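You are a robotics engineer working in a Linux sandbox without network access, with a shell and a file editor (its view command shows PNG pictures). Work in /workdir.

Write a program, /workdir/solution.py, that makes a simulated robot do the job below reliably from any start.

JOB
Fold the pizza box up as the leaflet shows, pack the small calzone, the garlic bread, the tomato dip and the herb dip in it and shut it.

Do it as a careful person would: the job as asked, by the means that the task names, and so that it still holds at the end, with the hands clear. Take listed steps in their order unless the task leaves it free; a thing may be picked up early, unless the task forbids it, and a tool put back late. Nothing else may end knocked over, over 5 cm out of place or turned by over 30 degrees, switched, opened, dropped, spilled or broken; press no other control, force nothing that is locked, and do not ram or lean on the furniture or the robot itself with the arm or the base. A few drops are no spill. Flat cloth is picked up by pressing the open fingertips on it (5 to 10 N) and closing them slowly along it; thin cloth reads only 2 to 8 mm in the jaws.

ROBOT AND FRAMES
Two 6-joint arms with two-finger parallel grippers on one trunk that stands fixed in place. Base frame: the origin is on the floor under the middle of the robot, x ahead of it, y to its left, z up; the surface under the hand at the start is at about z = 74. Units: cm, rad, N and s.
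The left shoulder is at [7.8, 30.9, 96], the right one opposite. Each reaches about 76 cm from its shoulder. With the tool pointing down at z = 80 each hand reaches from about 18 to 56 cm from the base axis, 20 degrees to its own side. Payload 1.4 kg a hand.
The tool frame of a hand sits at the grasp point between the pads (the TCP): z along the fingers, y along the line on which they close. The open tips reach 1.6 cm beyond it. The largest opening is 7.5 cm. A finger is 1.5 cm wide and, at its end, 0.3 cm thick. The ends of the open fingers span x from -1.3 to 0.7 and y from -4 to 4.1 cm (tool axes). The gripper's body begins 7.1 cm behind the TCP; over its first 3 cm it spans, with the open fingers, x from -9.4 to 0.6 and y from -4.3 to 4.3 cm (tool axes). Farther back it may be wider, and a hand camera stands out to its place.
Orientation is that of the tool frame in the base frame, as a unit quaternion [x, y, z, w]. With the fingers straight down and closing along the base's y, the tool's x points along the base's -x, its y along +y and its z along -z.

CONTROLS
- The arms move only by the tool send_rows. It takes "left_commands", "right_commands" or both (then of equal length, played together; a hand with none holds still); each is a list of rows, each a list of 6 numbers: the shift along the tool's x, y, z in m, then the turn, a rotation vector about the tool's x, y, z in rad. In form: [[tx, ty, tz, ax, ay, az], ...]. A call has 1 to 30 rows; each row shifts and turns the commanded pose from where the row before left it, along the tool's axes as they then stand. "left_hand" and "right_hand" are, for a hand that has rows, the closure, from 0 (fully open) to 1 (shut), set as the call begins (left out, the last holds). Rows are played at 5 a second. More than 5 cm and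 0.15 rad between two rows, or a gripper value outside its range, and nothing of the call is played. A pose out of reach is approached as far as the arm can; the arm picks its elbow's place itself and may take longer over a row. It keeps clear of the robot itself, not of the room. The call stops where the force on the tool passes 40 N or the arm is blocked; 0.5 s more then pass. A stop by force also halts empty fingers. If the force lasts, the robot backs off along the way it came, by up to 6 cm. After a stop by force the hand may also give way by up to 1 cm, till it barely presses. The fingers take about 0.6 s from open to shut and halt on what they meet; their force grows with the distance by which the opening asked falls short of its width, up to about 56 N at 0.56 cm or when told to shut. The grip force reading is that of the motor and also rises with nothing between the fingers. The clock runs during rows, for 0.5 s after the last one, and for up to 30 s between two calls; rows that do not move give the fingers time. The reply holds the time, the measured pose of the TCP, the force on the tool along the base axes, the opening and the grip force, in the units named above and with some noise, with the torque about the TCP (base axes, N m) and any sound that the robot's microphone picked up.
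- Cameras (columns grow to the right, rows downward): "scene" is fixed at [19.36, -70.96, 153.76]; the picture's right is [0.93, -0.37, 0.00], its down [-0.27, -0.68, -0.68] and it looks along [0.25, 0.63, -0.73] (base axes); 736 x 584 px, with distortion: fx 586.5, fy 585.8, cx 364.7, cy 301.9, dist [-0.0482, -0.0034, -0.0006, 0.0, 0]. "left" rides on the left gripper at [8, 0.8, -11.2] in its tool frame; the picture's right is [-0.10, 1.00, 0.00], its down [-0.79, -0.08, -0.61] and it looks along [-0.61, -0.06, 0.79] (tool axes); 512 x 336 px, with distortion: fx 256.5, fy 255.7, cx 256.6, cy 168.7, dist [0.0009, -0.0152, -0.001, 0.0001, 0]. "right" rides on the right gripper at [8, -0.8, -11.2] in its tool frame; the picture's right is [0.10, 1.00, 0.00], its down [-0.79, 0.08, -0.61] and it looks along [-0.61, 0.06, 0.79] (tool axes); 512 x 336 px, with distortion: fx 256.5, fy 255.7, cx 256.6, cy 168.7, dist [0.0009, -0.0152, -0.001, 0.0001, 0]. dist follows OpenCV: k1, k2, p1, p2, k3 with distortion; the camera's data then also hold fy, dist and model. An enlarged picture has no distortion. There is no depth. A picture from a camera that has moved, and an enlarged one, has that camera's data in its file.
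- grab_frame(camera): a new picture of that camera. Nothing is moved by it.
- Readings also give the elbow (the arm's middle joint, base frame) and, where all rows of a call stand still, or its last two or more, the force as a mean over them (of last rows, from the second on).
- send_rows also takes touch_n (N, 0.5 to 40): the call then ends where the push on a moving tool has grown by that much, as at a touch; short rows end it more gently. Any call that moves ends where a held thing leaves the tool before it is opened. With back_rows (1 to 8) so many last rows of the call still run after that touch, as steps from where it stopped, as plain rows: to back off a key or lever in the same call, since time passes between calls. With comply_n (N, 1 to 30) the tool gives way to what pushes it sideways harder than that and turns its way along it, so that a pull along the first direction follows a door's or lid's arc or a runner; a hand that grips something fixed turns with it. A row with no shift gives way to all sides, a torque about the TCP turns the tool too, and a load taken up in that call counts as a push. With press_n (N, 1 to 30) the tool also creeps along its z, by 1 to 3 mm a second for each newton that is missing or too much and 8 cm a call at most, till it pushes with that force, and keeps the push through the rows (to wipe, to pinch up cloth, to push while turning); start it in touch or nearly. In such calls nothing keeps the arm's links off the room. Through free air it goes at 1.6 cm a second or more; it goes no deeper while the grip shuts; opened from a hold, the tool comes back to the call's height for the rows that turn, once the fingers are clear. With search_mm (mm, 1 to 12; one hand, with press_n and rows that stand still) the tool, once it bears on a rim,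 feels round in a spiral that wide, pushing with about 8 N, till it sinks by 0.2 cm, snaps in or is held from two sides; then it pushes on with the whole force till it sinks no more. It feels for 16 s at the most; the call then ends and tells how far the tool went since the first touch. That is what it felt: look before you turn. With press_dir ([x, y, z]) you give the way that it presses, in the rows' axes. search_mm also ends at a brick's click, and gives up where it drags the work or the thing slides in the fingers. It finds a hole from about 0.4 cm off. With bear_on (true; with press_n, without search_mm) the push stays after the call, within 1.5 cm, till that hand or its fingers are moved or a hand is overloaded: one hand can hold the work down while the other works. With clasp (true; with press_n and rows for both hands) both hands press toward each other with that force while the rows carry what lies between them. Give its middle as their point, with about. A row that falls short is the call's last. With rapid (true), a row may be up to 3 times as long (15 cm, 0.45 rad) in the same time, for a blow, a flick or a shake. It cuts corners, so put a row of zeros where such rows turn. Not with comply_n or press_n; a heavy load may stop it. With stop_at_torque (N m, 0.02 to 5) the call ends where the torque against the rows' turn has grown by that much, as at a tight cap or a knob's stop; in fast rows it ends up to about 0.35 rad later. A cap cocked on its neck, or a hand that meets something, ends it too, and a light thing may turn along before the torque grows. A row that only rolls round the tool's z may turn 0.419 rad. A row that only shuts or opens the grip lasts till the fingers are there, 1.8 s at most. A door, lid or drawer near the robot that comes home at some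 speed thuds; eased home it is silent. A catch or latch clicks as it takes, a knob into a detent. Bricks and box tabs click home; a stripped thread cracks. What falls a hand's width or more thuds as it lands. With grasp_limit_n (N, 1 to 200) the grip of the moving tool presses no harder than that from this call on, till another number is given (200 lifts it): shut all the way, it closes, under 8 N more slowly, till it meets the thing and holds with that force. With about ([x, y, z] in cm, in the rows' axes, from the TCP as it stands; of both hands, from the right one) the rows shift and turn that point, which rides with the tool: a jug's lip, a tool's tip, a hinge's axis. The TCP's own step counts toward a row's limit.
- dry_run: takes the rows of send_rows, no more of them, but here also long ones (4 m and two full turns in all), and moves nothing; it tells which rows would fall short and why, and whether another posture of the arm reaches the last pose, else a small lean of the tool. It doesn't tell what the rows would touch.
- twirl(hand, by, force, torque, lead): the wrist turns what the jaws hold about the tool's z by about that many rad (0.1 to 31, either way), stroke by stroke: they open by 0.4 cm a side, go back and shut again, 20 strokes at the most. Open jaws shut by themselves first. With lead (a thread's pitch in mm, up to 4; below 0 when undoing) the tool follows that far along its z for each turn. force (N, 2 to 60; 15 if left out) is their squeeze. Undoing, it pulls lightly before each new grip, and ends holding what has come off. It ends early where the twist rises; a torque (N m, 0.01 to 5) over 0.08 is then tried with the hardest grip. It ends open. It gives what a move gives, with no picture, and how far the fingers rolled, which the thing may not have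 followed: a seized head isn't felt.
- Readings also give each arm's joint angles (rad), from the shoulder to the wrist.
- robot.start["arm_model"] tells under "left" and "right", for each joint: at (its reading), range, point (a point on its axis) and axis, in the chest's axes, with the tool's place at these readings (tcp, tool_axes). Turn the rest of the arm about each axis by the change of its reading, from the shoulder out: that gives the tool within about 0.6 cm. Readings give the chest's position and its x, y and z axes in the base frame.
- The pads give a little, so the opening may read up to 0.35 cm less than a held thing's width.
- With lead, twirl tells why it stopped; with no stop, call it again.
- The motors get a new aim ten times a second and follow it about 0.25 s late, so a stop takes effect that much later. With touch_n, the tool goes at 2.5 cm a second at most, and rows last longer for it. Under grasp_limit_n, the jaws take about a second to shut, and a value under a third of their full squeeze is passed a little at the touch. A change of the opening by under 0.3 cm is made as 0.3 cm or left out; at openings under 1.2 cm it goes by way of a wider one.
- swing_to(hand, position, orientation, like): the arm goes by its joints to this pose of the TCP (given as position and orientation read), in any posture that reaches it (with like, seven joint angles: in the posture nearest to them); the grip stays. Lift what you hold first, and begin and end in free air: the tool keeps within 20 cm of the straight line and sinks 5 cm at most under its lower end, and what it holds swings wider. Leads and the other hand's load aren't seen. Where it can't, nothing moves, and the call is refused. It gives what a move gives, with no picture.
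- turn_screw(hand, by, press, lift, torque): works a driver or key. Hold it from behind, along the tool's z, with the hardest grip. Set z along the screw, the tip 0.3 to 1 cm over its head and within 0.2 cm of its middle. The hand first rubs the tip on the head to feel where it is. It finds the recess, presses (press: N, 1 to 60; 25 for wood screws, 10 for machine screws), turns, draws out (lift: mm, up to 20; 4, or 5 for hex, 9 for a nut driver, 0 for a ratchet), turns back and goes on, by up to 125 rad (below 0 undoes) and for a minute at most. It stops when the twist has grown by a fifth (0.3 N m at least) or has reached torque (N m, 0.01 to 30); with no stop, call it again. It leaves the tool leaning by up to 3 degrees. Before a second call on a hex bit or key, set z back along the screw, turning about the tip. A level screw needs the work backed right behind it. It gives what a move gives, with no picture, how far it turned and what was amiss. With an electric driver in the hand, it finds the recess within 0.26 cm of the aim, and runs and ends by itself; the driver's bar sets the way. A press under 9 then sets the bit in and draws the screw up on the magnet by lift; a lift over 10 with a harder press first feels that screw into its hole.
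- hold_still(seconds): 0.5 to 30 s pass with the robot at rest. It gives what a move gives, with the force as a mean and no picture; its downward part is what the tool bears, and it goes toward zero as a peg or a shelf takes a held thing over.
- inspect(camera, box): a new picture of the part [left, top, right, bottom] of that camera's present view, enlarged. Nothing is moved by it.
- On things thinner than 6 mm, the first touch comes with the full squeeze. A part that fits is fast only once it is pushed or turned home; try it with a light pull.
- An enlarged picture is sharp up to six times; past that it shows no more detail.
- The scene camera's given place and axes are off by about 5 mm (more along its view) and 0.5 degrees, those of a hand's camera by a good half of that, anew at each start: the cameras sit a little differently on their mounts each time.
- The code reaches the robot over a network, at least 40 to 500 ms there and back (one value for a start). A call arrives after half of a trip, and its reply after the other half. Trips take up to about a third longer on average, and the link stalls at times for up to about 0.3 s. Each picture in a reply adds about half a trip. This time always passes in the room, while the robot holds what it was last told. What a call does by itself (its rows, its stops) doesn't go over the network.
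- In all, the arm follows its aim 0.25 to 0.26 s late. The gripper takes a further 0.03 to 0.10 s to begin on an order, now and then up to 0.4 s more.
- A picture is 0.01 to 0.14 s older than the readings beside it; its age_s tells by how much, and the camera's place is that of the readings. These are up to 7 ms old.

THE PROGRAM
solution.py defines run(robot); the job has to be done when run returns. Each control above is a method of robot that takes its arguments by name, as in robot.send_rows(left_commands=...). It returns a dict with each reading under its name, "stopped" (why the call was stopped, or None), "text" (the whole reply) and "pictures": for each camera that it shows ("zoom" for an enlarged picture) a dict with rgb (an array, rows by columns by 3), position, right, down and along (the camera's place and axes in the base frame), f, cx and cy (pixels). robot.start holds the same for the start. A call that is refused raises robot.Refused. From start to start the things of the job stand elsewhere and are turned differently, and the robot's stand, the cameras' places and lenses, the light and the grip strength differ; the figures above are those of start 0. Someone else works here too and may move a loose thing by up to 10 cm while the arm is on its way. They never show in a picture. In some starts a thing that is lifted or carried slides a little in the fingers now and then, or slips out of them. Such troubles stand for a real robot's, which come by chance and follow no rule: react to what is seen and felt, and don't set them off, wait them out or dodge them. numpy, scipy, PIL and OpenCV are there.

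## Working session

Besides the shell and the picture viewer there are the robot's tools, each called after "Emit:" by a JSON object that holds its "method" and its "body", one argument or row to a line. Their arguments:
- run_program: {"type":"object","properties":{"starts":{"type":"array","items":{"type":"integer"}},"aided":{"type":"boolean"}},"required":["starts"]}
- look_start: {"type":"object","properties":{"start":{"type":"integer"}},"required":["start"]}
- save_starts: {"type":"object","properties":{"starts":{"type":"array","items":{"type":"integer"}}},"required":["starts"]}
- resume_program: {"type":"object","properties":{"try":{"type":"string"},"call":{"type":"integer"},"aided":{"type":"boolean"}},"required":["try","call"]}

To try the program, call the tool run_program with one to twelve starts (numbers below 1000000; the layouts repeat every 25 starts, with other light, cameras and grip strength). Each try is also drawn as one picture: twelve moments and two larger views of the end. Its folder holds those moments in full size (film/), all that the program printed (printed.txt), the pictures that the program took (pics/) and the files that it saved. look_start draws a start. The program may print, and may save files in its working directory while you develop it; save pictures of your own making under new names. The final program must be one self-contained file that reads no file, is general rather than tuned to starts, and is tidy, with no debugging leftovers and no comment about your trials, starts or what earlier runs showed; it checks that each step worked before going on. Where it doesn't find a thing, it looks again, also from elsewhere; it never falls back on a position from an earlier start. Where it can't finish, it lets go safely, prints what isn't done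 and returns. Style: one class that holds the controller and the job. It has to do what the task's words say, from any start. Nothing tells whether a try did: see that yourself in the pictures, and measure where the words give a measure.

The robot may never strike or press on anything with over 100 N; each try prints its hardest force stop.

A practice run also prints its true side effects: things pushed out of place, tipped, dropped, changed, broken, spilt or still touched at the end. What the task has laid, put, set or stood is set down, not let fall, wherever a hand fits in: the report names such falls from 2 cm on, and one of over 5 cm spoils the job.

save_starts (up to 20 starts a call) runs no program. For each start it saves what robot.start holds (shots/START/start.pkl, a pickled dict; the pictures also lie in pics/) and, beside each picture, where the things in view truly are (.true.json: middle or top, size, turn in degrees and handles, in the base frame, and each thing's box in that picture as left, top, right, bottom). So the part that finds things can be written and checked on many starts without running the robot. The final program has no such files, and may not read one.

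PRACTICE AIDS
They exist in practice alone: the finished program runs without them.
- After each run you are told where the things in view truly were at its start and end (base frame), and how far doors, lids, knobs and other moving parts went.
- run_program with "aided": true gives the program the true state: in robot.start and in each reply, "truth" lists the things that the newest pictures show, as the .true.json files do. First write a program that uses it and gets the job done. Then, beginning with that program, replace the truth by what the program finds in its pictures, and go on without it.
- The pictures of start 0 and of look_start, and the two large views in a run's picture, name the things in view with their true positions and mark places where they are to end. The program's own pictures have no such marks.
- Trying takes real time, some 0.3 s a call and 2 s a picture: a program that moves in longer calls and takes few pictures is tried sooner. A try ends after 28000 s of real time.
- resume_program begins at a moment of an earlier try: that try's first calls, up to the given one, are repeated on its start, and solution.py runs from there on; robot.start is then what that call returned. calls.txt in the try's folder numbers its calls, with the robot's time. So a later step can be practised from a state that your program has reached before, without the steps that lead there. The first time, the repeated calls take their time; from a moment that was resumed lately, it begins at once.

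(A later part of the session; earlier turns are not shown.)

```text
truly, at the start (base frame, cm): pizza box middle [48.7, 4.5, 74.1], turned 142.0 degrees; small calzone middle [54.7, 37.1, 76.5], turned 62.0 degrees; pizza box inside top [48.6, 4.4, 74.3], turned 142.0 degrees; garlic bread middle [60.9, 48.7, 76.2], turned 62.0 degrees; tomato dip middle [46.2, -49.3, 75.5], turned -44.0 degrees; herb dip middle [62.2, -42.2, 75.5], turned 79.0 degrees; serving board middle [57.6, 42.4, 74.5], turned -28.0 degrees; pizza box lid flap middle [26.3, -24.1, 74.1], turned to 0.0 degrees (shut 90.0, open 0.0); pizza box left lid wing middle [42.0, -22.1, 74.1], turned to 0.0 degrees (shut 90.0, open 0.0); pizza box right front ear middle [47.0, 22.0, 74.1], turned to 0.0 degrees (shut 90.0, open 0.0); pizza box lid middle [33.4, -15.0, 74.1], turned to -0.0 degrees (shut 90.0, open 0.0)
truly, at the end (base frame, cm): pizza box middle [40.1, 12.8, 74.1], turned 176.0 degrees; pizza box inside top [40.1, 12.6, 74.3], turned 176.0 degrees; pizza box wall top middle [40.8, 22.6, 79.1], turned to 88.3 degrees (shut 90.0, open 0.0); pizza box front wall middle [40.8, 22.9, 76.6], turned to 89.4 degrees (shut 90.0, open 0.0); pizza box inner wall middle [40.7, 22.2, 76.7], turned to 90.9 degrees (shut 90.0, open 0.0); pizza box lid flap middle [40.7, 21.8, 76.4], turned to 85.3 degrees (shut 90.0, open 0.0); pizza box right side middle [30.5, 13.4, 76.6], turned to 89.6 degrees (shut 90.0, open 0.0); pizza box right lid wing middle [30.9, 12.9, 76.8], turned to 88.0 degrees (shut 90.0, open 0.0); pizza box lid middle [40.1, 12.1, 78.7], turned to 94.4 degrees (shut 90.0, open 0.0); serving board middle [57.6, 42.4, 74.5], turned -28.0 degrees; pizza box left lid wing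 middle [49.3, 11.7, 76.8], turned to 88.1 degrees (shut 90.0, open 0.0); pizza box left side middle [49.8, 12.1, 76.6], turned to 89.6 degrees (shut 90.0, open 0.0); pizza box right back ear middle [32.6, 3.4, 76.6], turned to 89.5 degrees (shut 90.0, open 0.0); pizza box back wall middle [39.5, 2.5, 76.6], turned to 87.5 degrees (shut 90.0, open 0.0); pizza box left back ear middle [46.4, 2.5, 76.6], turned to 89.5 degrees (shut 90.0, open 0.0)
truly, parts that move: pizza box lid flap turns from 90 (shut) to 0 (open) degrees: 0 at the start, -20.8 to 114.9 on the way, 85.3 at the end; pizza box left lid wing turns from 90 (shut) to 0 (open) degrees: 0 at the start, -0.9 to 147.8 on the way, 88.1 at the end; pizza box right front ear turns from 90 (shut) to 0 (open) degrees: 0 at the start, -29.4 to 139.4 on the way, 89.6 at the end; pizza box lid turns from 90 (shut) to 0 (open) degrees: -0 at the start, -1.6 to 94.4 on the way, 94.4 at the end; pizza box right side turns from 90 (shut) to 0 (open) degrees: 0 at the start, 0 to 144.9 on the way, 89.6 at the end; pizza box right lid wing turns from 90 (shut) to 0 (open) degrees: 0 at the start, -0.4 to 147.6 on the way, 88 at the end; pizza box left back ear turns from 90 (shut) to 0 (open) degrees: 0 at the start, -24.6 to 155.3 on the way, 89.5 at the end; pizza box back wall turns from 90 (shut) to 0 (open) degrees: -0 at the start, -3.9 to 90.6 on the way, 87.5 at the end
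The box is packed and shut.

start 123: the program ran to its end; ended at 1987 s after 1374 calls; force stops 0; side effects: none; picture: runs/081_start123/film.png
truly, at the start (base frame, cm): pizza box middle [46.5, -8.4, 74.1], turned -9.0 degrees; small calzone middle [43.9, 45.9, 76.5], turned 7.0 degrees; pizza box inside top [46.5, -8.3, 74.3], turned -9.0 degrees; garlic bread middle [56.9, 47.5, 76.2], turned 8.0 degrees; tomato dip middle [30.7, -28.0, 75.5], turned 68.0 degrees; herb dip middle [41.7, -36.7, 75.5], turned 138.0 degrees; pizza box left front ear middle [32.5, -19.0, 74.1], turned to -0.0 degrees (shut 90.0, open 0.0); pizza box front wall middle [44.5, -20.9, 74.1], turned to -0.0 degrees (shut 90.0, open 0.0); pizza box left side middle [34.6, -6.5, 74.1], turned to 0.0 degrees (shut 90.0, open 0.0); pizza box wall top middle [44.0, -23.6, 74.1], turned to -0.0 degrees (shut 90.0, open 0.0); pizza box inner wall middle [43.6, -26.3, 74.1], turned to 0.0 degrees (shut 90.0, open 0.0); serving board middle [49.8, 46.5, 74.5], turned -82.0 degrees; pizza box right front ear middle [56.4, -23.0, 74.1], turned to -0.0 degrees (shut 90.0, open 0.0); pizza box left back ear middle [36.6, 5.9, 74.1], turned to 0.0 degrees (shut 90.0, open 0.0); pizza box right side middle [58.5, -10.4, 74.1], turned to 0.0 degrees (shut 90.0, open 0.0); pizza box back wall middle [48.6, 4.0, 74.1], turned to -0.0 degrees (shut 90.0, open 0.0)
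truly, at the end (base frame, cm): pizza box middle [41.1, -11.7, 74.1], turned 4.0 degrees; pizza box left front ear middle [35.0, -22.0, 76.6], turned to 89.6 degrees (shut 90.0, open 0.0); pizza box wall top middle [41.7, -21.5, 79.1], turned to 87.7 degrees (shut 90.0, open 0.0); pizza box front wall middle [41.7, -21.9, 76.6], turned to 89.4 degrees (shut 90.0, open 0.0); pizza box inner wall middle [41.7, -21.2, 76.7], turned to 91.4 degrees (shut 90.0, open 0.0); serving board middle [49.8, 46.5, 74.5], turned -82.0 degrees; pizza box left side middle [31.4, -12.3, 76.6], turned to 89.6 degrees (shut 90.0, open 0.0); pizza box left lid wing middle [31.8, -11.9, 76.8], turned to 88.2 degrees (shut 90.0, open 0.0); pizza box lid middle [41.0, -11.0, 78.7], turned to 94.4 degrees (shut 90.0, open 0.0); pizza box right lid wing middle [50.3, -10.7, 76.8], turned to 88.2 degrees (shut 90.0, open 0.0); pizza box right side middle [50.7, -11.1, 76.6], turned to 89.6 degrees (shut 90.0, open 0.0); pizza box left back ear middle [33.5, -2.3, 76.6], turned to 89.4 degrees (shut 90.0, open 0.0); pizza box back wall middle [40.4, -1.5, 76.6], turned to 87.5 degrees (shut 90.0, open 0.0)
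truly, parts that move: pizza box left front ear turns from 90 (shut) to 0 (open) degrees: -0 at the start, -32.8 to 143.4 on the way, 89.6 at the end; pizza box front wall turns from 90 (shut) to 0 (open) degrees: -0 at the start, -0 to 94.5 on the way, 89.4 at the end; pizza box left side turns from 90 (shut) to 0 (open) degrees: 0 at the start, 0 to 142.8 on the way, 89.6 at the end; pizza box wall top turns from 90 (shut) to 0 (open) degrees: -0 at the start, -1.4 to 98.3 on the way, 87.7 at the end; pizza box inner wall turns from 90 (shut) to 0 (open) degrees: 0 at the start, -1.5 to 109.4 on the way, 91.4 at the end; pizza box right front ear turns from 90 (shut) to 0 (open) degrees: -0 at the start, -33.1 to 140.1 on the way, 89.6 at the end; pizza box left back ear turns from 90 (shut) to 0 (open) degrees: 0 at the start, -14.6 to 150.4 on the way, 89.4 at the end; pizza box right side turns from 90 (shut) to 0 (open) degrees: 0 at the start, 0 to 144.9 on the way, 89.6 at the end
The box is packed and shut.

start 124: the program ran to its end; ended at 1749 s after 1382 calls; force stops 0; side effects: none; picture: runs/081_start124/film.png
truly, at the start (base frame, cm): pizza box middle [43.3, 0.0, 74.1], turned 9.0 degrees; small calzone middle [69.2, 46.6, 76.5], turned -163.0 degrees; pizza box inside top [43.2, 0.1, 74.3], turned 9.0 degrees; garlic bread middle [56.6, 42.8, 76.2], turned -163.0 degrees; tomato dip middle [52.3, -36.5, 75.5], turned -138.0 degrees; herb dip middle [27.2, -24.6, 75.5], turned 47.0 degrees; pizza box back wall middle [41.2, 12.4, 74.1], turned to -0.0 degrees (shut 90.0, open 0.0); pizza box lid middle [39.3, 24.4, 74.1], turned to 0.0 degrees (shut 90.0, open 0.0); pizza box left lid wing middle [28.2, 22.9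, 74.1], turned to 0.0 degrees (shut 90.0, open 0.0); pizza box left back ear middle [29.3, 10.4, 74.1], turned to 0.0 degrees (shut 90.0, open 0.0); pizza box right lid wing middle [50.2, 26.5, 74.1], turned to 0.0 degrees (shut 90.0, open 0.0); pizza box right back ear middle [53.2, 14.3, 74.1], turned to 0.0 degrees (shut 90.0, open 0.0); pizza box lid flap middle [37.4, 35.9, 74.1], turned to 0.0 degrees (shut 90.0, open 0.0); pizza box left front ear middle [33.4, -14.6, 74.1], turned to -0.0 degrees (shut 90.0, open 0.0); pizza box left side middle [31.3, -2.0, 74.1], turned to 0.0 degrees (shut 90.0, open 0.0); pizza box right side middle [55.2, 1.9, 74.1], turned to 0.0 degrees (shut 90.0, open 0.0)
truly, at the end (base frame, cm): pizza box middle [41.1, -8.5, 74.1], turned 9.0 degrees; pizza box left front ear middle [36.0, -19.3, 76.6], turned to 89.6 degrees (shut 90.0, open 0.0); pizza box wall top middle [42.6, -18.2, 79.1], turned to 88.9 degrees (shut 90.0, open 0.0); pizza box front wall middle [42.7, -18.5, 76.6], turned to 89.4 degrees (shut 90.0, open 0.0); pizza box inner wall middle [42.6, -17.8, 76.7], turned to 90.3 degrees (shut 90.0, open 0.0); pizza box lid flap middle [42.5, -17.4, 76.4], turned to 85.5 degrees (shut 90.0, open 0.0); pizza box left side middle [31.6, -10.0, 76.6], turned to 89.6 degrees (shut 90.0, open 0.0); pizza box left lid wing middle [31.9, -9.5, 76.8], turned to 88.1 degrees (shut 90.0, open 0.0); pizza box lid middle [41.0, -7.8, 78.7], turned to 94.3 degrees (shut 90.0, open 0.0); serving board middle [63.5, 45.0, 74.5], turned 107.0 degrees; pizza box right lid wing middle [50.2, -6.6, 76.8], turned to 88.2 degrees (shut 90.0, open 0.0); pizza box right side middle [50.7, -7.0, 76.6], turned to 89.6 degrees (shut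 90.0, open 0.0); pizza box back wall middle [39.5, 1.7, 76.6], turned to 87.7 degrees (shut 90.0, open 0.0)
truly, parts that move: pizza box back wall turns from 90 (shut) to 0 (open) degrees: -0 at the start, -2.7 to 90.6 on the way, 87.7 at the end; pizza box lid turns from 90 (shut) to 0 (open) degrees: 0 at the start, -1.5 to 94.3 on the way, 94.3 at the end; pizza box left lid wing turns from 90 (shut) to 0 (open) degrees: 0 at the start, -0.7 to 147.7 on the way, 88.1 at the end; pizza box left back ear turns from 90 (shut) to 0 (open) degrees: 0 at the start, -15.1 to 153 on the way, 89.8 at the end; pizza box right lid wing turns from 90 (shut) to 0 (open) degrees: 0 at the start, -0.1 to 148.6 on the way, 88.2 at the end; pizza box right back ear turns from 90 (shut) to 0 (open) degrees: 0 at the start, -24.5 to 156.4 on the way, 92.3 at the end; pizza box lid flap turns from 90 (shut) to 0 (open) degrees: 0 at the start, -19.3 to 112.1 on the way, 85.5 at the end; pizza box left front ear turns from 90 (shut) to 0 (open) degrees: -0 at the start, -32.4 to 135.9 on the way, 89.6 at the end
The box is packed and shut.

start 125: the program ran to its end; ended at 1813 s after 1340 calls; force stops 0; side effects: none; picture: runs/081_start125/film.png
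truly, at the start (base frame, cm): pizza box middle [47.5, -14.2, 74.1], turned -1.0 degrees; small calzone middle [54.0, 33.8, 76.5], turned 142.0 degrees; pizza box inside top [47.5, -14.0, 74.3], turned -1.0 degrees; garlic bread middle [43.7, 42.0, 76.2], turned 142.0 degrees; tomato dip middle [33.7, -41.8, 75.5], turned -107.0 degrees; herb dip middle [56.1, -43.2, 75.5], turned 125.0 degrees; pizza box left front ear middle [35.1, -26.7, 74.1], turned to -0.0 degrees (shut 90.0, open 0.0); pizza box left side middle [35.4, -13.9, 74.1], turned to 0.0 degrees (shut 90.0, open 0.0); pizza box front wall middle [47.2, -26.8, 74.1], turned to -0.0 degrees (shut 90.0, open 0.0); pizza box wall top middle [47.1, -29.6, 74.1], turned to -0.0 degrees (shut 90.0, open 0.0); pizza box inner wall middle [47.1, -32.4, 74.1], turned to 0.0 degrees (shut 90.0, open 0.0); pizza box left back ear middle [35.7, -1.3, 74.1], turned to 0.0 degrees (shut 90.0, open 0.0); pizza box back wall middle [47.8, -1.6, 74.1], turned to -0.0 degrees (shut 90.0, open 0.0); serving board middle [49.4, 37.6, 74.5], turned 52.0 degrees; pizza box right front ear middle [59.3, -27.2, 74.1], turned to -0.0 degrees (shut 90.0, open 0.0); pizza box right side middle [59.6, -14.5, 74.1], turned to 0.0 degrees (shut 90.0, open 0.0)
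truly, at the end (base frame, cm): pizza box middle [39.7, -12.0, 74.1], turned 3.0 degrees; pizza box left front ear middle [33.5, -22.2, 76.6], turned to 89.6 degrees (shut 90.0, open 0.0); pizza box wall top middle [40.2, -21.9, 79.1], turned to 87.9 degrees (shut 90.0, open 0.0); pizza box front wall middle [40.2, -22.2, 76.6], turned to 89.4 degrees (shut 90.0, open 0.0); pizza box inner wall middle [40.2, -21.5, 76.7], turned to 91.3 degrees (shut 90.0, open 0.0); serving board middle [49.3, 37.4, 74.5], turned 53.0 degrees; pizza box left side middle [30.0, -12.6, 76.6], turned to 89.6 degrees (shut 90.0, open 0.0); pizza box left lid wing middle [30.4, -12.1, 76.8], turned to 88.4 degrees (shut 90.0, open 0.0); pizza box lid middle [39.6, -11.3, 78.7], turned to 94.4 degrees (shut 90.0, open 0.0); pizza box right lid wing middle [48.9, -11.1, 76.8], turned to 88.4 degrees (shut 90.0, open 0.0); pizza box right side middle [49.3, -11.5, 76.6], turned to 89.6 degrees (shut 90.0, open 0.0); pizza box left back ear middle [32.2, -2.6, 76.6], turned to 89.5 degrees (shut 90.0, open 0.0); pizza box back wall middle [39.1, -1.8, 76.6], turned to 87.6 degrees (shut 90.0, open 0.0)
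truly, parts that move: pizza box left front ear turns from 90 (shut) to 0 (open) degrees: -0 at the start, -32.9 to 140.3 on the way, 89.6 at the end; pizza box left side turns from 90 (shut) to 0 (open) degrees: 0 at the start, 0 to 143.6 on the way, 89.6 at the end; pizza box front wall turns from 90 (shut) to 0 (open) degrees: -0 at the start, -0 to 93.3 on the way, 89.4 at the end; pizza box wall top turns from 90 (shut) to 0 (open) degrees: -0 at the start, -1.4 to 98.4 on the way, 87.9 at the end; pizza box inner wall turns from 90 (shut) to 0 (open) degrees: 0 at the start, -1.5 to 108.3 on the way, 91.3 at the end; pizza box left back ear turns from 90 (shut) to 0 (open) degrees: 0 at the start, -17.5 to 148.9 on the way, 89.5 at the end; pizza box back wall turns from 90 (shut) to 0 (open) degrees: -0 at the start, -2.6 to 90.6 on the way, 87.6 at the end; pizza box right front ear turns from 90 (shut) to 0 (open) degrees: -0 at the start, -30.6 to 140.3 on the way, 89.6 at the end
The box is packed and shut.

start 126: the program ran to its end; ended at 1550 s after 1319 calls; force stops 0; side effects: none; picture: runs/081_start126/film.png
truly, at the start (base frame, cm): pizza box middle [37.4, -19.0, 74.1], turned 6.0 degrees; small calzone middle [44.8, 43.3, 76.5], turned -58.0 degrees; pizza box inside top [37.4, -18.9, 74.3], turned 6.0 degrees; garlic bread middle [51.7, 32.0, 76.2], turned -58.0 degrees; tomato dip middle [28.6, -45.9, 75.5], turned -108.0 degrees; herb dip middle [46.2, -45.3, 75.5], turned -21.0 degrees; pizza box left side middle [25.3, -20.3, 74.1], turned to 0.0 degrees (shut 90.0, open 0.0); pizza box front wall middle [38.7, -31.6, 74.1], turned to -0.0 degrees (shut 90.0, open 0.0); pizza box left front ear middle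 [26.6, -33.0, 74.1], turned to -0.0 degrees (shut 90.0, open 0.0); pizza box wall top middle [39.0, -34.4, 74.1], turned to -0.0 degrees (shut 90.0, open 0.0); pizza box back wall middle [36.1, -6.5, 74.1], turned to -0.0 degrees (shut 90.0, open 0.0); pizza box left back ear middle [24.1, -7.8, 74.1], turned to 0.0 degrees (shut 90.0, open 0.0); pizza box right side middle [49.4, -17.8, 74.1], turned to 0.0 degrees (shut 90.0, open 0.0); pizza box inner wall middle [39.2, -37.1, 74.1], turned to 0.0 degrees (shut 90.0, open 0.0); pizza box right front ear middle [50.7, -30.5, 74.1], turned to -0.0 degrees (shut 90.0, open 0.0); serving board middle [47.9, 38.1, 74.5], turned -148.0 degrees
truly, at the end (base frame, cm): pizza box middle [39.5, -11.3, 74.1], turned 6.0 degrees; pizza box left front ear middle [33.9, -21.9, 76.6], turned to 89.6 degrees (shut 90.0, open 0.0); pizza box wall top middle [40.6, -21.1, 79.1], turned to 88.2 degrees (shut 90.0, open 0.0); pizza box front wall middle [40.6, -21.5, 76.6], turned to 89.4 degrees (shut 90.0, open 0.0); pizza box inner wall middle [40.5, -20.7, 76.7], turned to 91.0 degrees (shut 90.0, open 0.0); serving board middle [47.9, 38.1, 74.5], turned -148.0 degrees; pizza box left side middle [29.9, -12.4, 76.6], turned to 89.5 degrees (shut 90.0, open 0.0); pizza box left lid wing middle [30.2, -12.0, 76.8], turned to 88.4 degrees (shut 90.0, open 0.0); pizza box lid middle [39.4, -10.7, 78.7], turned to 94.0 degrees (shut 90.0, open 0.0); pizza box right lid wing middle [48.6, -9.9, 76.8], turned to 88.5 degrees (shut 90.0, open 0.0); pizza box right side middle [49.1, -10.2, 76.6], turned to 89.6 degrees (shut 90.0, open 0.0); pizza box left back ear middle [31.5, -2.3, 76.6], turned to 89.4 degrees (shut 90.0, open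 0.0); pizza box back wall middle [38.3, -1.1, 76.6], turned to 87.9 degrees (shut 90.0, open 0.0)
truly, parts that move: pizza box left side turns from 90 (shut) to 0 (open) degrees: 0 at the start, 0 to 142.8 on the way, 89.5 at the end; pizza box front wall turns from 90 (shut) to 0 (open) degrees: -0 at the start, -0 to 93.3 on the way, 89.4 at the end; pizza box left front ear turns from 90 (shut) to 0 (open) degrees: -0 at the start, -33.4 to 138.1 on the way, 89.6 at the end; pizza box wall top turns from 90 (shut) to 0 (open) degrees: -0 at the start, -1.7 to 98.4 on the way, 88.2 at the end; pizza box back wall turns from 90 (shut) to 0 (open) degrees: -0 at the start, -2.4 to 90.6 on the way, 87.9 at the end; pizza box left back ear turns from 90 (shut) to 0 (open) degrees: 0 at the start, -14.7 to 149 on the way, 89.4 at the end; pizza box right side turns from 90 (shut) to 0 (open) degrees: 0 at the start, 0 to 145.6 on the way, 89.6 at the end; pizza box inner wall turns from 90 (shut) to 0 (open) degrees: 0 at the start, -1.5 to 109.4 on the way, 91 at the end
Could not roll the front wall: a pose is out of reach.
The box is packed and shut.

start 127: the program ran to its end; ended at 1747 s after 1311 calls; force stops 0; side effects: none; picture: runs/081_start127/film.png
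truly, at the start (base frame, cm): pizza box middle [39.2, -12.5, 74.1], turned 24.0 degrees; small calzone middle [61.1, 38.0, 76.5], turned -173.0 degrees; pizza box inside top [39.1, -12.3, 74.3], turned 24.0 degrees; garlic bread middle [48.0, 36.5, 76.2], turned -173.0 degrees; tomato dip middle [27.4, -36.7, 75.5], turned -141.0 degrees; herb dip middle [37.8, -50.0, 75.5], turned -25.0 degrees; pizza box left side middle [28.1, -17.5, 74.1], turned to 0.0 degrees (shut 90.0, open 0.0); pizza box left front ear middle [33.4, -29.1, 74.1], turned to -0.0 degrees (shut 90.0, open 0.0); pizza box front wall middle [44.3, -24.0, 74.1], turned to -0.0 degrees (shut 90.0, open 0.0); pizza box wall top middle [45.5, -26.6, 74.1], turned to -0.0 degrees (shut 90.0, open 0.0); pizza box inner wall middle [46.6, -29.1, 74.1], turned to 0.0 degrees (shut 90.0, open 0.0); pizza box left back ear middle [23.0, -6.0, 74.1], turned to 0.0 degrees (shut 90.0, open 0.0); pizza box back wall middle [34.0, -1.0, 74.1], turned to -0.0 degrees (shut 90.0, open 0.0); serving board middle [55.1, 37.4, 74.5], turned 97.0 degrees; pizza box right side middle [50.2, -7.5, 74.1], turned to 0.0 degrees (shut 90.0, open 0.0); pizza box right front ear middle [55.4, -19.2, 74.1], turned to -0.0 degrees (shut 90.0, open 0.0)
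truly, at the end (base frame, cm): pizza box middle [39.2, -11.1, 74.1], turned 10.0 degrees; pizza box left front ear middle [34.2, -22.0, 76.6], turned to 89.6 degrees (shut 90.0, open 0.0); pizza box wall top middle [40.8, -20.8, 79.1], turned to 88.7 degrees (shut 90.0, open 0.0); pizza box front wall middle [40.9, -21.2, 76.6], turned to 89.4 degrees (shut 90.0, open 0.0); pizza box inner wall middle [40.8, -20.5, 76.7], turned to 90.5 degrees (shut 90.0, open 0.0); pizza box lid flap middle [40.7, -20.0, 76.4], turned to 85.6 degrees (shut 90.0, open 0.0); pizza box left side middle [29.7, -12.7, 76.6], turned to 89.6 degrees (shut 90.0, open 0.0); pizza box left lid wing middle [30.0, -12.3, 76.8], turned to 88.3 degrees (shut 90.0, open 0.0); pizza box right front ear middle [47.5, -19.7, 76.6], turned to 89.6 degrees (shut 90.0, open 0.0); pizza box lid middle [39.1, -10.4, 78.7], turned to 94.2 degrees (shut 90.0, open 0.0); serving board middle [55.1, 37.4, 74.5], turned 97.0 degrees; pizza box right lid wing middle [48.2, -9.2, 76.8], turned to 88.3 degrees (shut 90.0, open 0.0); pizza box right side middle [48.7, -9.5, 76.6], turned to 89.6 degrees (shut 90.0, open 0.0); pizza box left back ear middle [30.7, -2.6, 76.6], turned to 89.4 degrees (shut 90.0, open 0.0); pizza box back wall middle [37.5, -1.0, 76.6], turned to 87.8 degrees (shut 90.0, open 0.0); pizza box right back ear middle [44.4, -0.3, 76.6], turned to 90.1 degrees (shut 90.0, open 0.0)
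truly, parts that move: pizza box left side turns from 90 (shut) to 0 (open) degrees: 0 at the start, 0 to 143.2 on the way, 89.6 at the end; pizza box left front ear turns from 90 (shut) to 0 (open) degrees: -0 at the start, -31.1 to 136.3 on the way, 89.6 at the end; pizza box front wall turns from 90 (shut) to 0 (open) degrees: -0 at the start, -0 to 92.9 on the way, 89.4 at the end; pizza box wall top turns from 90 (shut) to 0 (open) degrees: -0 at the start, -1.4 to 98.3 on the way, 88.7 at the end; pizza box inner wall turns from 90 (shut) to 0 (open) degrees: 0 at the start, -1.5 to 107.5 on the way, 90.5 at the end; pizza box left back ear turns from 90 (shut) to 0 (open) degrees: 0 at the start, -16.5 to 148.4 on the way, 89.4 at the end; pizza box back wall turns from 90 (shut) to 0 (open) degrees: -0 at the start, -2.3 to 90.6 on the way, 87.8 at the end; pizza box right side turns from 90 (shut) to 0 (open) degrees: 0 at the start, 0 to 145.6 on the way, 89.6 at the end
The box is packed and shut.

start 128: the program ran to its end; ended at 1612 s after 1329 calls; force stops 0; side effects: none; picture: runs/081_start128/film.png
truly, at the start (base frame, cm): pizza box middle [33.2, -4.2, 74.1], turned 0.0 degrees; small calzone middle [41.9, 45.3, 76.5], turned 132.0 degrees; pizza box inside top [33.2, -4.0, 74.3], turned 0.0 degrees; garlic bread middle [33.1, 55.1, 76.2], turned 132.0 degrees; tomato dip middle [40.1, -32.6, 75.5], turned -47.0 degrees; herb dip middle [39.2, -46.2, 75.5], turned 153.0 degrees; serving board middle [38.0, 49.8, 74.5], turned 42.0 degrees; pizza box front wall middle [33.2, -16.8, 74.1], turned to -0.0 degrees (shut 90.0, open 0.0); pizza box wall top middle [33.3, -19.6, 74.1], turned to -0.0 degrees (shut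 90.0, open 0.0); pizza box inner wall middle [33.3, -22.3, 74.1], turned to 0.0 degrees (shut 90.0, open 0.0); pizza box left front ear middle [21.1, -16.9, 74.1], turned to -0.0 degrees (shut 90.0, open 0.0); pizza box left side middle [21.1, -4.2, 74.1], turned to 0.0 degrees (shut 90.0, open 0.0); pizza box right front ear middle [45.3, -16.9, 74.1], turned to -0.0 degrees (shut 90.0, open 0.0); pizza box lid flap middle [33.1, 32.2, 74.1], turned to 0.0 degrees (shut 90.0, open 0.0); pizza box right side middle [45.3, -4.1, 74.1], turned to 0.0 degrees (shut 90.0, open 0.0); pizza box back wall middle [33.2, 8.5, 74.1], turned to -0.0 degrees (shut 90.0, open 0.0)
truly, at the end (base frame, cm): serving board middle [38.0, 49.8, 74.5], turned 43.0 degrees; pizza box wall top middle [40.8, -21.0, 79.1], turned to 88.4 degrees (shut 90.0, open 0.0); pizza box front wall middle [40.8, -21.4, 76.6], turned to 89.4 degrees (shut 90.0, open 0.0); pizza box inner wall middle [40.8, -20.7, 76.7], turned to 90.8 degrees (shut 90.0, open 0.0); pizza box lid flap middle [40.7, -20.2, 76.4], turned to 85.3 degrees (shut 90.0, open 0.0); pizza box left side middle [30.4, -12.0, 76.6], turned to 89.6 degrees (shut 90.0, open 0.0); pizza box left lid wing middle [30.7, -11.5, 76.8], turned to 88.1 degrees (shut 90.0, open 0.0); pizza box lid middle [39.9, -10.5, 78.7], turned to 94.4 degrees (shut 90.0, open 0.0); pizza box right lid wing middle [49.2, -10.0, 76.8], turned to 88.4 degrees (shut 90.0, open 0.0); pizza box right side middle [49.6, -10.4, 76.6], turned to 89.6 degrees (shut 90.0, open 0.0); pizza box back wall middle [39.1, -1.0, 76.6], turned to 87.5 degrees (shut 90.0, open 0.0)
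truly, parts that move: pizza box front wall turns from 90 (shut) to 0 (open) degrees: -0 at the start, -0 to 93.2 on the way, 89.4 at the end; pizza box wall top turns from 90 (shut) to 0 (open) degrees: -0 at the start, -1.2 to 98.4 on the way, 88.4 at the end; pizza box inner wall turns from 90 (shut) to 0 (open) degrees: 0 at the start, -1.4 to 110.3 on the way, 90.8 at the end; pizza box left front ear turns from 90 (shut) to 0 (open) degrees: -0 at the start, -32.3 to 135.8 on the way, 89.6 at the end; pizza box left side turns from 90 (shut) to 0 (open) degrees: 0 at the start, 0 to 143.4 on the way, 89.6 at the end; pizza box right front ear turns from 90 (shut) to 0 (open) degrees: -0 at the start, -32.2 to 143.2 on the way, 89.6 at the end; pizza box lid flap turns from 90 (shut) to 0 (open) degrees: 0 at the start, -17.6 to 111.7 on the way, 85.3 at the end; pizza box right side turns from 90 (shut) to 0 (open) degrees: 0 at the start, 0 to 145.9 on the way, 89.6 at the end
The box is packed and shut.

start 129: the program ran to its end; ended at 1660 s after 1329 calls; force stops 0; side effects: none; picture: runs/081_start129/film.png
truly, at the start (base frame, cm): pizza box middle [40.2, -16.0, 74.1], turned -7.0 degrees; small calzone middle [50.5, 41.5, 76.5], turned 38.0 degrees; pizza box inside top [40.3, -15.8, 74.3], turned -7.0 degrees; garlic bread middle [61.0, 49.5, 76.2], turned 38.0 degrees; tomato dip middle [33.6, -42.6, 75.5], turned 169.0 degrees; herb dip middle [35.6, -53.4, 75.5], turned 59.0 degrees; pizza box left side middle [28.2, -14.5, 74.1], turned to 0.0 degrees (shut 90.0, open 0.0); pizza box front wall middle [38.7, -28.5, 74.1], turned to -0.0 degrees (shut 90.0, open 0.0); pizza box left front ear middle [26.7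, -27.1, 74.1], turned to -0.0 degrees (shut 90.0, open 0.0); pizza box wall top middle [38.3, -31.3, 74.1], turned to -0.0 degrees (shut 90.0, open 0.0); pizza box inner wall middle [38.0, -34.0, 74.1], turned to 0.0 degrees (shut 90.0, open 0.0); pizza box back wall middle [41.8, -3.5, 74.1], turned to -0.0 degrees (shut 90.0, open 0.0); pizza box left back ear middle [29.8, -2.0, 74.1], turned to 0.0 degrees (shut 90.0, open 0.0); pizza box right side middle [52.3, -17.5, 74.1], turned to 0.0 degrees (shut 90.0, open 0.0); serving board middle [55.3, 45.0, 74.5], turned -52.0 degrees; pizza box right front ear middle [50.7, -30.1, 74.1], turned to -0.0 degrees (shut 90.0, open 0.0)
truly, at the end (base frame, cm): pizza box middle [40.1, -12.4, 74.1], turned 4.0 degrees; pizza box left front ear middle [34.1, -22.8, 76.6], turned to 89.6 degrees (shut 90.0, open 0.0); pizza box wall top middle [40.8, -22.3, 79.1], turned to 87.4 degrees (shut 90.0, open 0.0); pizza box front wall middle [40.9, -22.6, 76.6], turned to 89.4 degrees (shut 90.0, open 0.0); pizza box inner wall middle [40.8, -21.9, 76.7], turned to 91.8 degrees (shut 90.0, open 0.0); pizza box lid flap middle [40.8, -21.4, 76.4], turned to 85.3 degrees (shut 90.0, open 0.0); pizza box left side middle [30.5, -13.2, 76.6], turned to 89.6 degrees (shut 90.0, open 0.0); pizza box left lid wing middle [30.9, -12.7, 76.8], turned to 88.4 degrees (shut 90.0, open 0.0); pizza box lid middle [40.1, -11.7, 78.7], turned to 94.4 degrees (shut 90.0, open 0.0); serving board middle [55.3, 45.0, 74.5], turned -52.0 degrees; pizza box right lid wing middle [49.3, -11.3, 76.8], turned to 88.7 degrees (shut 90.0, open 0.0); pizza box right side middle [49.8, -11.7, 76.6], turned to 89.6 degrees (shut 90.0, open 0.0); pizza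 box back wall middle [39.4, -2.2, 76.6], turned to 87.5 degrees (shut 90.0, open 0.0)
truly, parts that move: pizza box left side turns from 90 (shut) to 0 (open) degrees: 0 at the start, 0 to 142.9 on the way, 89.6 at the end; pizza box front wall turns from 90 (shut) to 0 (open) degrees: -0 at the start, -0 to 93.2 on the way, 89.4 at the end; pizza box left front ear turns from 90 (shut) to 0 (open) degrees: -0 at the start, -31.7 to 141.9 on the way, 89.6 at the end; pizza box wall top turns from 90 (shut) to 0 (open) degrees: -0 at the start, -1.4 to 98.4 on the way, 87.4 at the end; pizza box inner wall turns from 90 (shut) to 0 (open) degrees: 0 at the start, -1.5 to 109.2 on the way, 91.8 at the end; pizza box back wall turns from 90 (shut) to 0 (open) degrees: -0 at the start, -3.9 to 90.7 on the way, 87.5 at the end; pizza box left back ear turns from 90 (shut) to 0 (open) degrees: 0 at the start, -14.8 to 160.8 on the way, 89.4 at the end; pizza box right side turns from 90 (shut) to 0 (open) degrees: 0 at the start, 0 to 145.8 on the way, 89.6 at the end
The box is packed and shut.

start 130: the program ran to its end; ended at 1741 s after 1386 calls; force stops 0; side effects: none; picture: runs/081_start130/film.png
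truly, at the start (base frame, cm): pizza box middle [38.5, 6.8, 74.1], turned -3.0 degrees; small calzone middle [50.0, 50.9, 76.5], turned 171.0 degrees; pizza box inside top [38.5, 7.0, 74.3], turned -3.0 degrees; garlic bread middle [37.0, 53.0, 76.2], turned 171.0 degrees; tomato dip middle [33.5, -21.3, 75.5], turned 140.0 degrees; herb dip middle [44.8, -21.6, 75.5], turned 49.0 degrees; pizza box left lid wing middle [28.8, 32.5, 74.1], turned to 0.0 degrees (shut 90.0, open 0.0); pizza box lid middle [39.9, 31.5, 74.1], turned to 0.0 degrees (shut 90.0, open 0.0); pizza box left back ear middle [27.1, 20.0, 74.1], turned to 0.0 degrees (shut 90.0, open 0.0); pizza box back wall middle [39.2, 19.4, 74.1], turned to -0.0 degrees (shut 90.0, open 0.0); pizza box left front ear middle [25.7, -5.2, 74.1], turned to -0.0 degrees (shut 90.0, open 0.0); pizza box lid flap middle [40.6, 43.1, 74.1], turned to 0.0 degrees (shut 90.0, open 0.0); pizza box left side middle [26.4, 7.5, 74.1], turned to 0.0 degrees (shut 90.0, open 0.0); pizza box front wall middle [37.8, -5.8, 74.1], turned to -0.0 degrees (shut 90.0, open 0.0); pizza box right lid wing middle [51.0, 31.2, 74.1], turned to 0.0 degrees (shut 90.0, open 0.0); pizza box wall top middle [37.7, -8.6, 74.1], turned to -0.0 degrees (shut 90.0, open 0.0)
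truly, at the end (base frame, cm): pizza box middle [37.9, -12.9, 74.1], turned 4.0 degrees; pizza box inside top [37.9, -12.7, 74.3], turned 4.0 degrees; pizza box left front ear middle [31.8, -23.1, 76.6], turned to 89.6 degrees (shut 90.0, open 0.0); pizza box wall top middle [38.5, -22.7, 79.1], turned to 88.3 degrees (shut 90.0, open 0.0); pizza box front wall middle [38.5, -23.0, 76.6], turned to 89.4 degrees (shut 90.0, open 0.0); pizza box inner wall middle [38.5, -22.3, 76.7], turned to 90.9 degrees (shut 90.0, open 0.0); pizza box lid flap middle [38.5, -21.9, 76.4], turned to 85.3 degrees (shut 90.0, open 0.0); serving board middle [44.1, 51.8, 74.5], turned 82.0 degrees; pizza box left side middle [28.3, -13.5, 76.6], turned to 89.6 degrees (shut 90.0, open 0.0); pizza box left lid wing middle [28.6, -13.0, 76.8], turned to 88.3 degrees (shut 90.0, open 0.0); pizza box lid middle [37.9, -12.2, 78.7], turned to 94.4 degrees (shut 90.0, open 0.0); pizza box right lid wing middle [47.1, -11.9, 76.8], turned to 88.3 degrees (shut 90.0, open 0.0); pizza box right side middle [47.6, -12.3, 76.6], turned to 89.6 degrees (shut 90.0, open 0.0); pizza box left back ear middle [30.4, -3.5, 76.6], turned to 89.4 degrees (shut 90.0, open 0.0); pizza box back wall middle [37.3, -2.6, 76.6], turned to 87.5 degrees (shut 90.0, open 0.0)
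truly, parts that move: pizza box left lid wing turns from 90 (shut) to 0 (open) degrees: 0 at the start, -0.8 to 148.9 on the way, 88.3 at the end; pizza box lid turns from 90 (shut) to 0 (open) degrees: 0 at the start, -1.4 to 94.5 on the way, 94.4 at the end; pizza box left back ear turns from 90 (shut) to 0 (open) degrees: 0 at the start, -17.9 to 151.7 on the way, 89.4 at the end; pizza box back wall turns from 90 (shut) to 0 (open) degrees: -0 at the start, -2 to 90.6 on the way, 87.5 at the end; pizza box left front ear turns from 90 (shut) to 0 (open) degrees: -0 at the start, -31.4 to 143 on the way, 89.6 at the end; pizza box lid flap turns from 90 (shut) to 0 (open) degrees: 0 at the start, -21.5 to 114.7 on the way, 85.3 at the end; pizza box left side turns from 90 (shut) to 0 (open) degrees: 0 at the start, 0 to 143.7 on the way, 89.6 at the end; pizza box front wall turns from 90 (shut) to 0 (open) degrees: -0 at the start, -0 to 92.7 on the way, 89.4 at the end
The box is packed and shut.
```

```bash
cd /workdir
ls runs/081_start126 runs/081_start126/film; ls runs/081_start126/pics | wc -l; ls runs/081_start126/pics | tail -30 | tr '\n' ' '; head -5 runs/081_start126/calls.txt | cut -c1-200; grep -c . runs/081_start126/calls.txt; for s in $(seq 119 130); do echo $s $(grep -ci "left the tool\|thud\|stopped" runs/081_start$s/calls.txt); done | tr '\n' ';'
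```

```text
runs/081_start126:
calls.txt
film
film.png
pics
printed.txt
solution.py

runs/081_start126/film:
00_0s.png
01_39s.png
02_90s.png
03_150s.png
04_239s.png
05_373s.png
06_514s.png
07_680s.png
08_839s.png
09_1035s.png
10_1279s.png
11_1550s.png
406
897_right.json 897_right.png 898_zoom.json 898_zoom.png 899_left.json 899_left.png 933_right.json 933_right.png 934_zoom.json 934_zoom.png 935_left.json 935_left.png 943_right.json 943_right.png 944_zoom.json 944_zoom.png 945_left.json 945_left.png 976_right.json 976_right.png 977_zoom.json 977_zoom.png 978_left.json 978_left.png 987_right.json 987_right.png 988_zoom.json 988_zoom.png 989_left.json 989_left.png 1 0.1 s dry_run
2 2.5 s send_rows
3 2.6 s dry_run
4 5.5 s send_rows
5 5.6 s grab_frame
1319
119 0;120 0;121 0;122 0;123 0;124 0;125 0;126 0;127 0;128 0;129 0;130 0;
```

View /workdir/runs/081_start126/film.png

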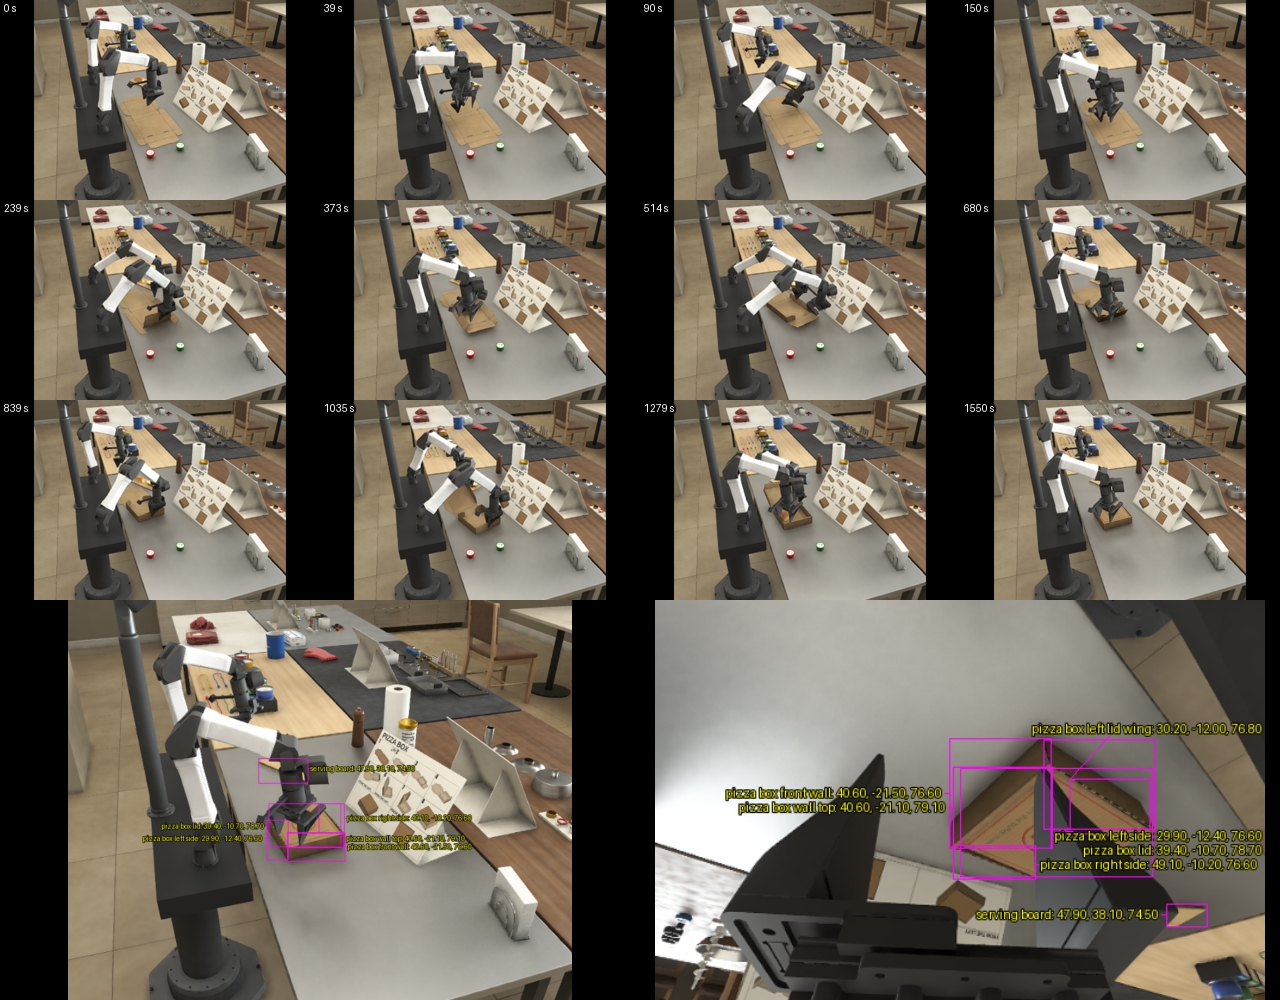

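```bash
cd /workdir && cat > tmp/inside.py <<'EOF'
# inside.py RUN : montage of the packed open box and of the shut box for each start of a run
import sys, glob, json, re, cv2, numpy as np
def pics(d): return sorted(glob.glob(d + '/pics/*.png'), key=lambda p: int(p.split('/')[-1].split('_')[0]))
def crop(p, half):
    im = cv2.imread(p); f = np.float32(im) + 12
    brown = cv2.blur(np.float32(np.log(f[..., 2] / f[..., 0]) > .4), (120, 120))
    brown[:, :150] = brown[:, -150:] = brown[200:] = 0
    y, x = np.unravel_index(brown.argmax(), brown.shape); y = int(np.clip(y, half, 336 - half)); w = half * 4 // 3; x = int(np.clip(x, w, 512 - w))
    return cv2.resize(im[y - half:y + half, x - w:x + w], (320, 240), interpolation=cv2.INTER_AREA)
A, B = [], []
for d in sorted(glob.glob('runs/%s_*' % sys.argv[1])):
    P = pics(d); n = [int(p.split('/')[-1].split('_')[0]) for p in P]
    z = {k for k, p in zip(n, P) if 'zoom' in p}
    lone = [p for k, p in zip(n, P) if 'zoom' not in p and k - 1 not in z and k + 1 not in z]
    def green(p):
        f = np.float32(cv2.imread(p))[40:180, 180:340] + 12
        return ((f[..., 1] > 1.25 * f[..., 2]) & (f[..., 1] > 1.15 * f[..., 0])).sum()
    p = next((p for p in lone[::-1] if green(p) > 60), lone[-1])
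    for L, q in ((A, p), (B, P[-1])):
        im = crop(q, 150); cv2.putText(im, d.split('start')[-1], (4, 20), 0, .7, (0, 255, 255), 2); L.append(im)
for L, name in ((A, 'in'), (B, 'end')):
    L += [0 * L[0]] * (-len(L) % 4)
    cv2.imwrite('tmp/%s_%s.png' % (name, sys.argv[1]), np.vstack([np.hstack(L[i:i + 4]) for i in range(0, len(L), 4)]))
EOF
python3 tmp/inside.py 081
```

```text
(no output)
```

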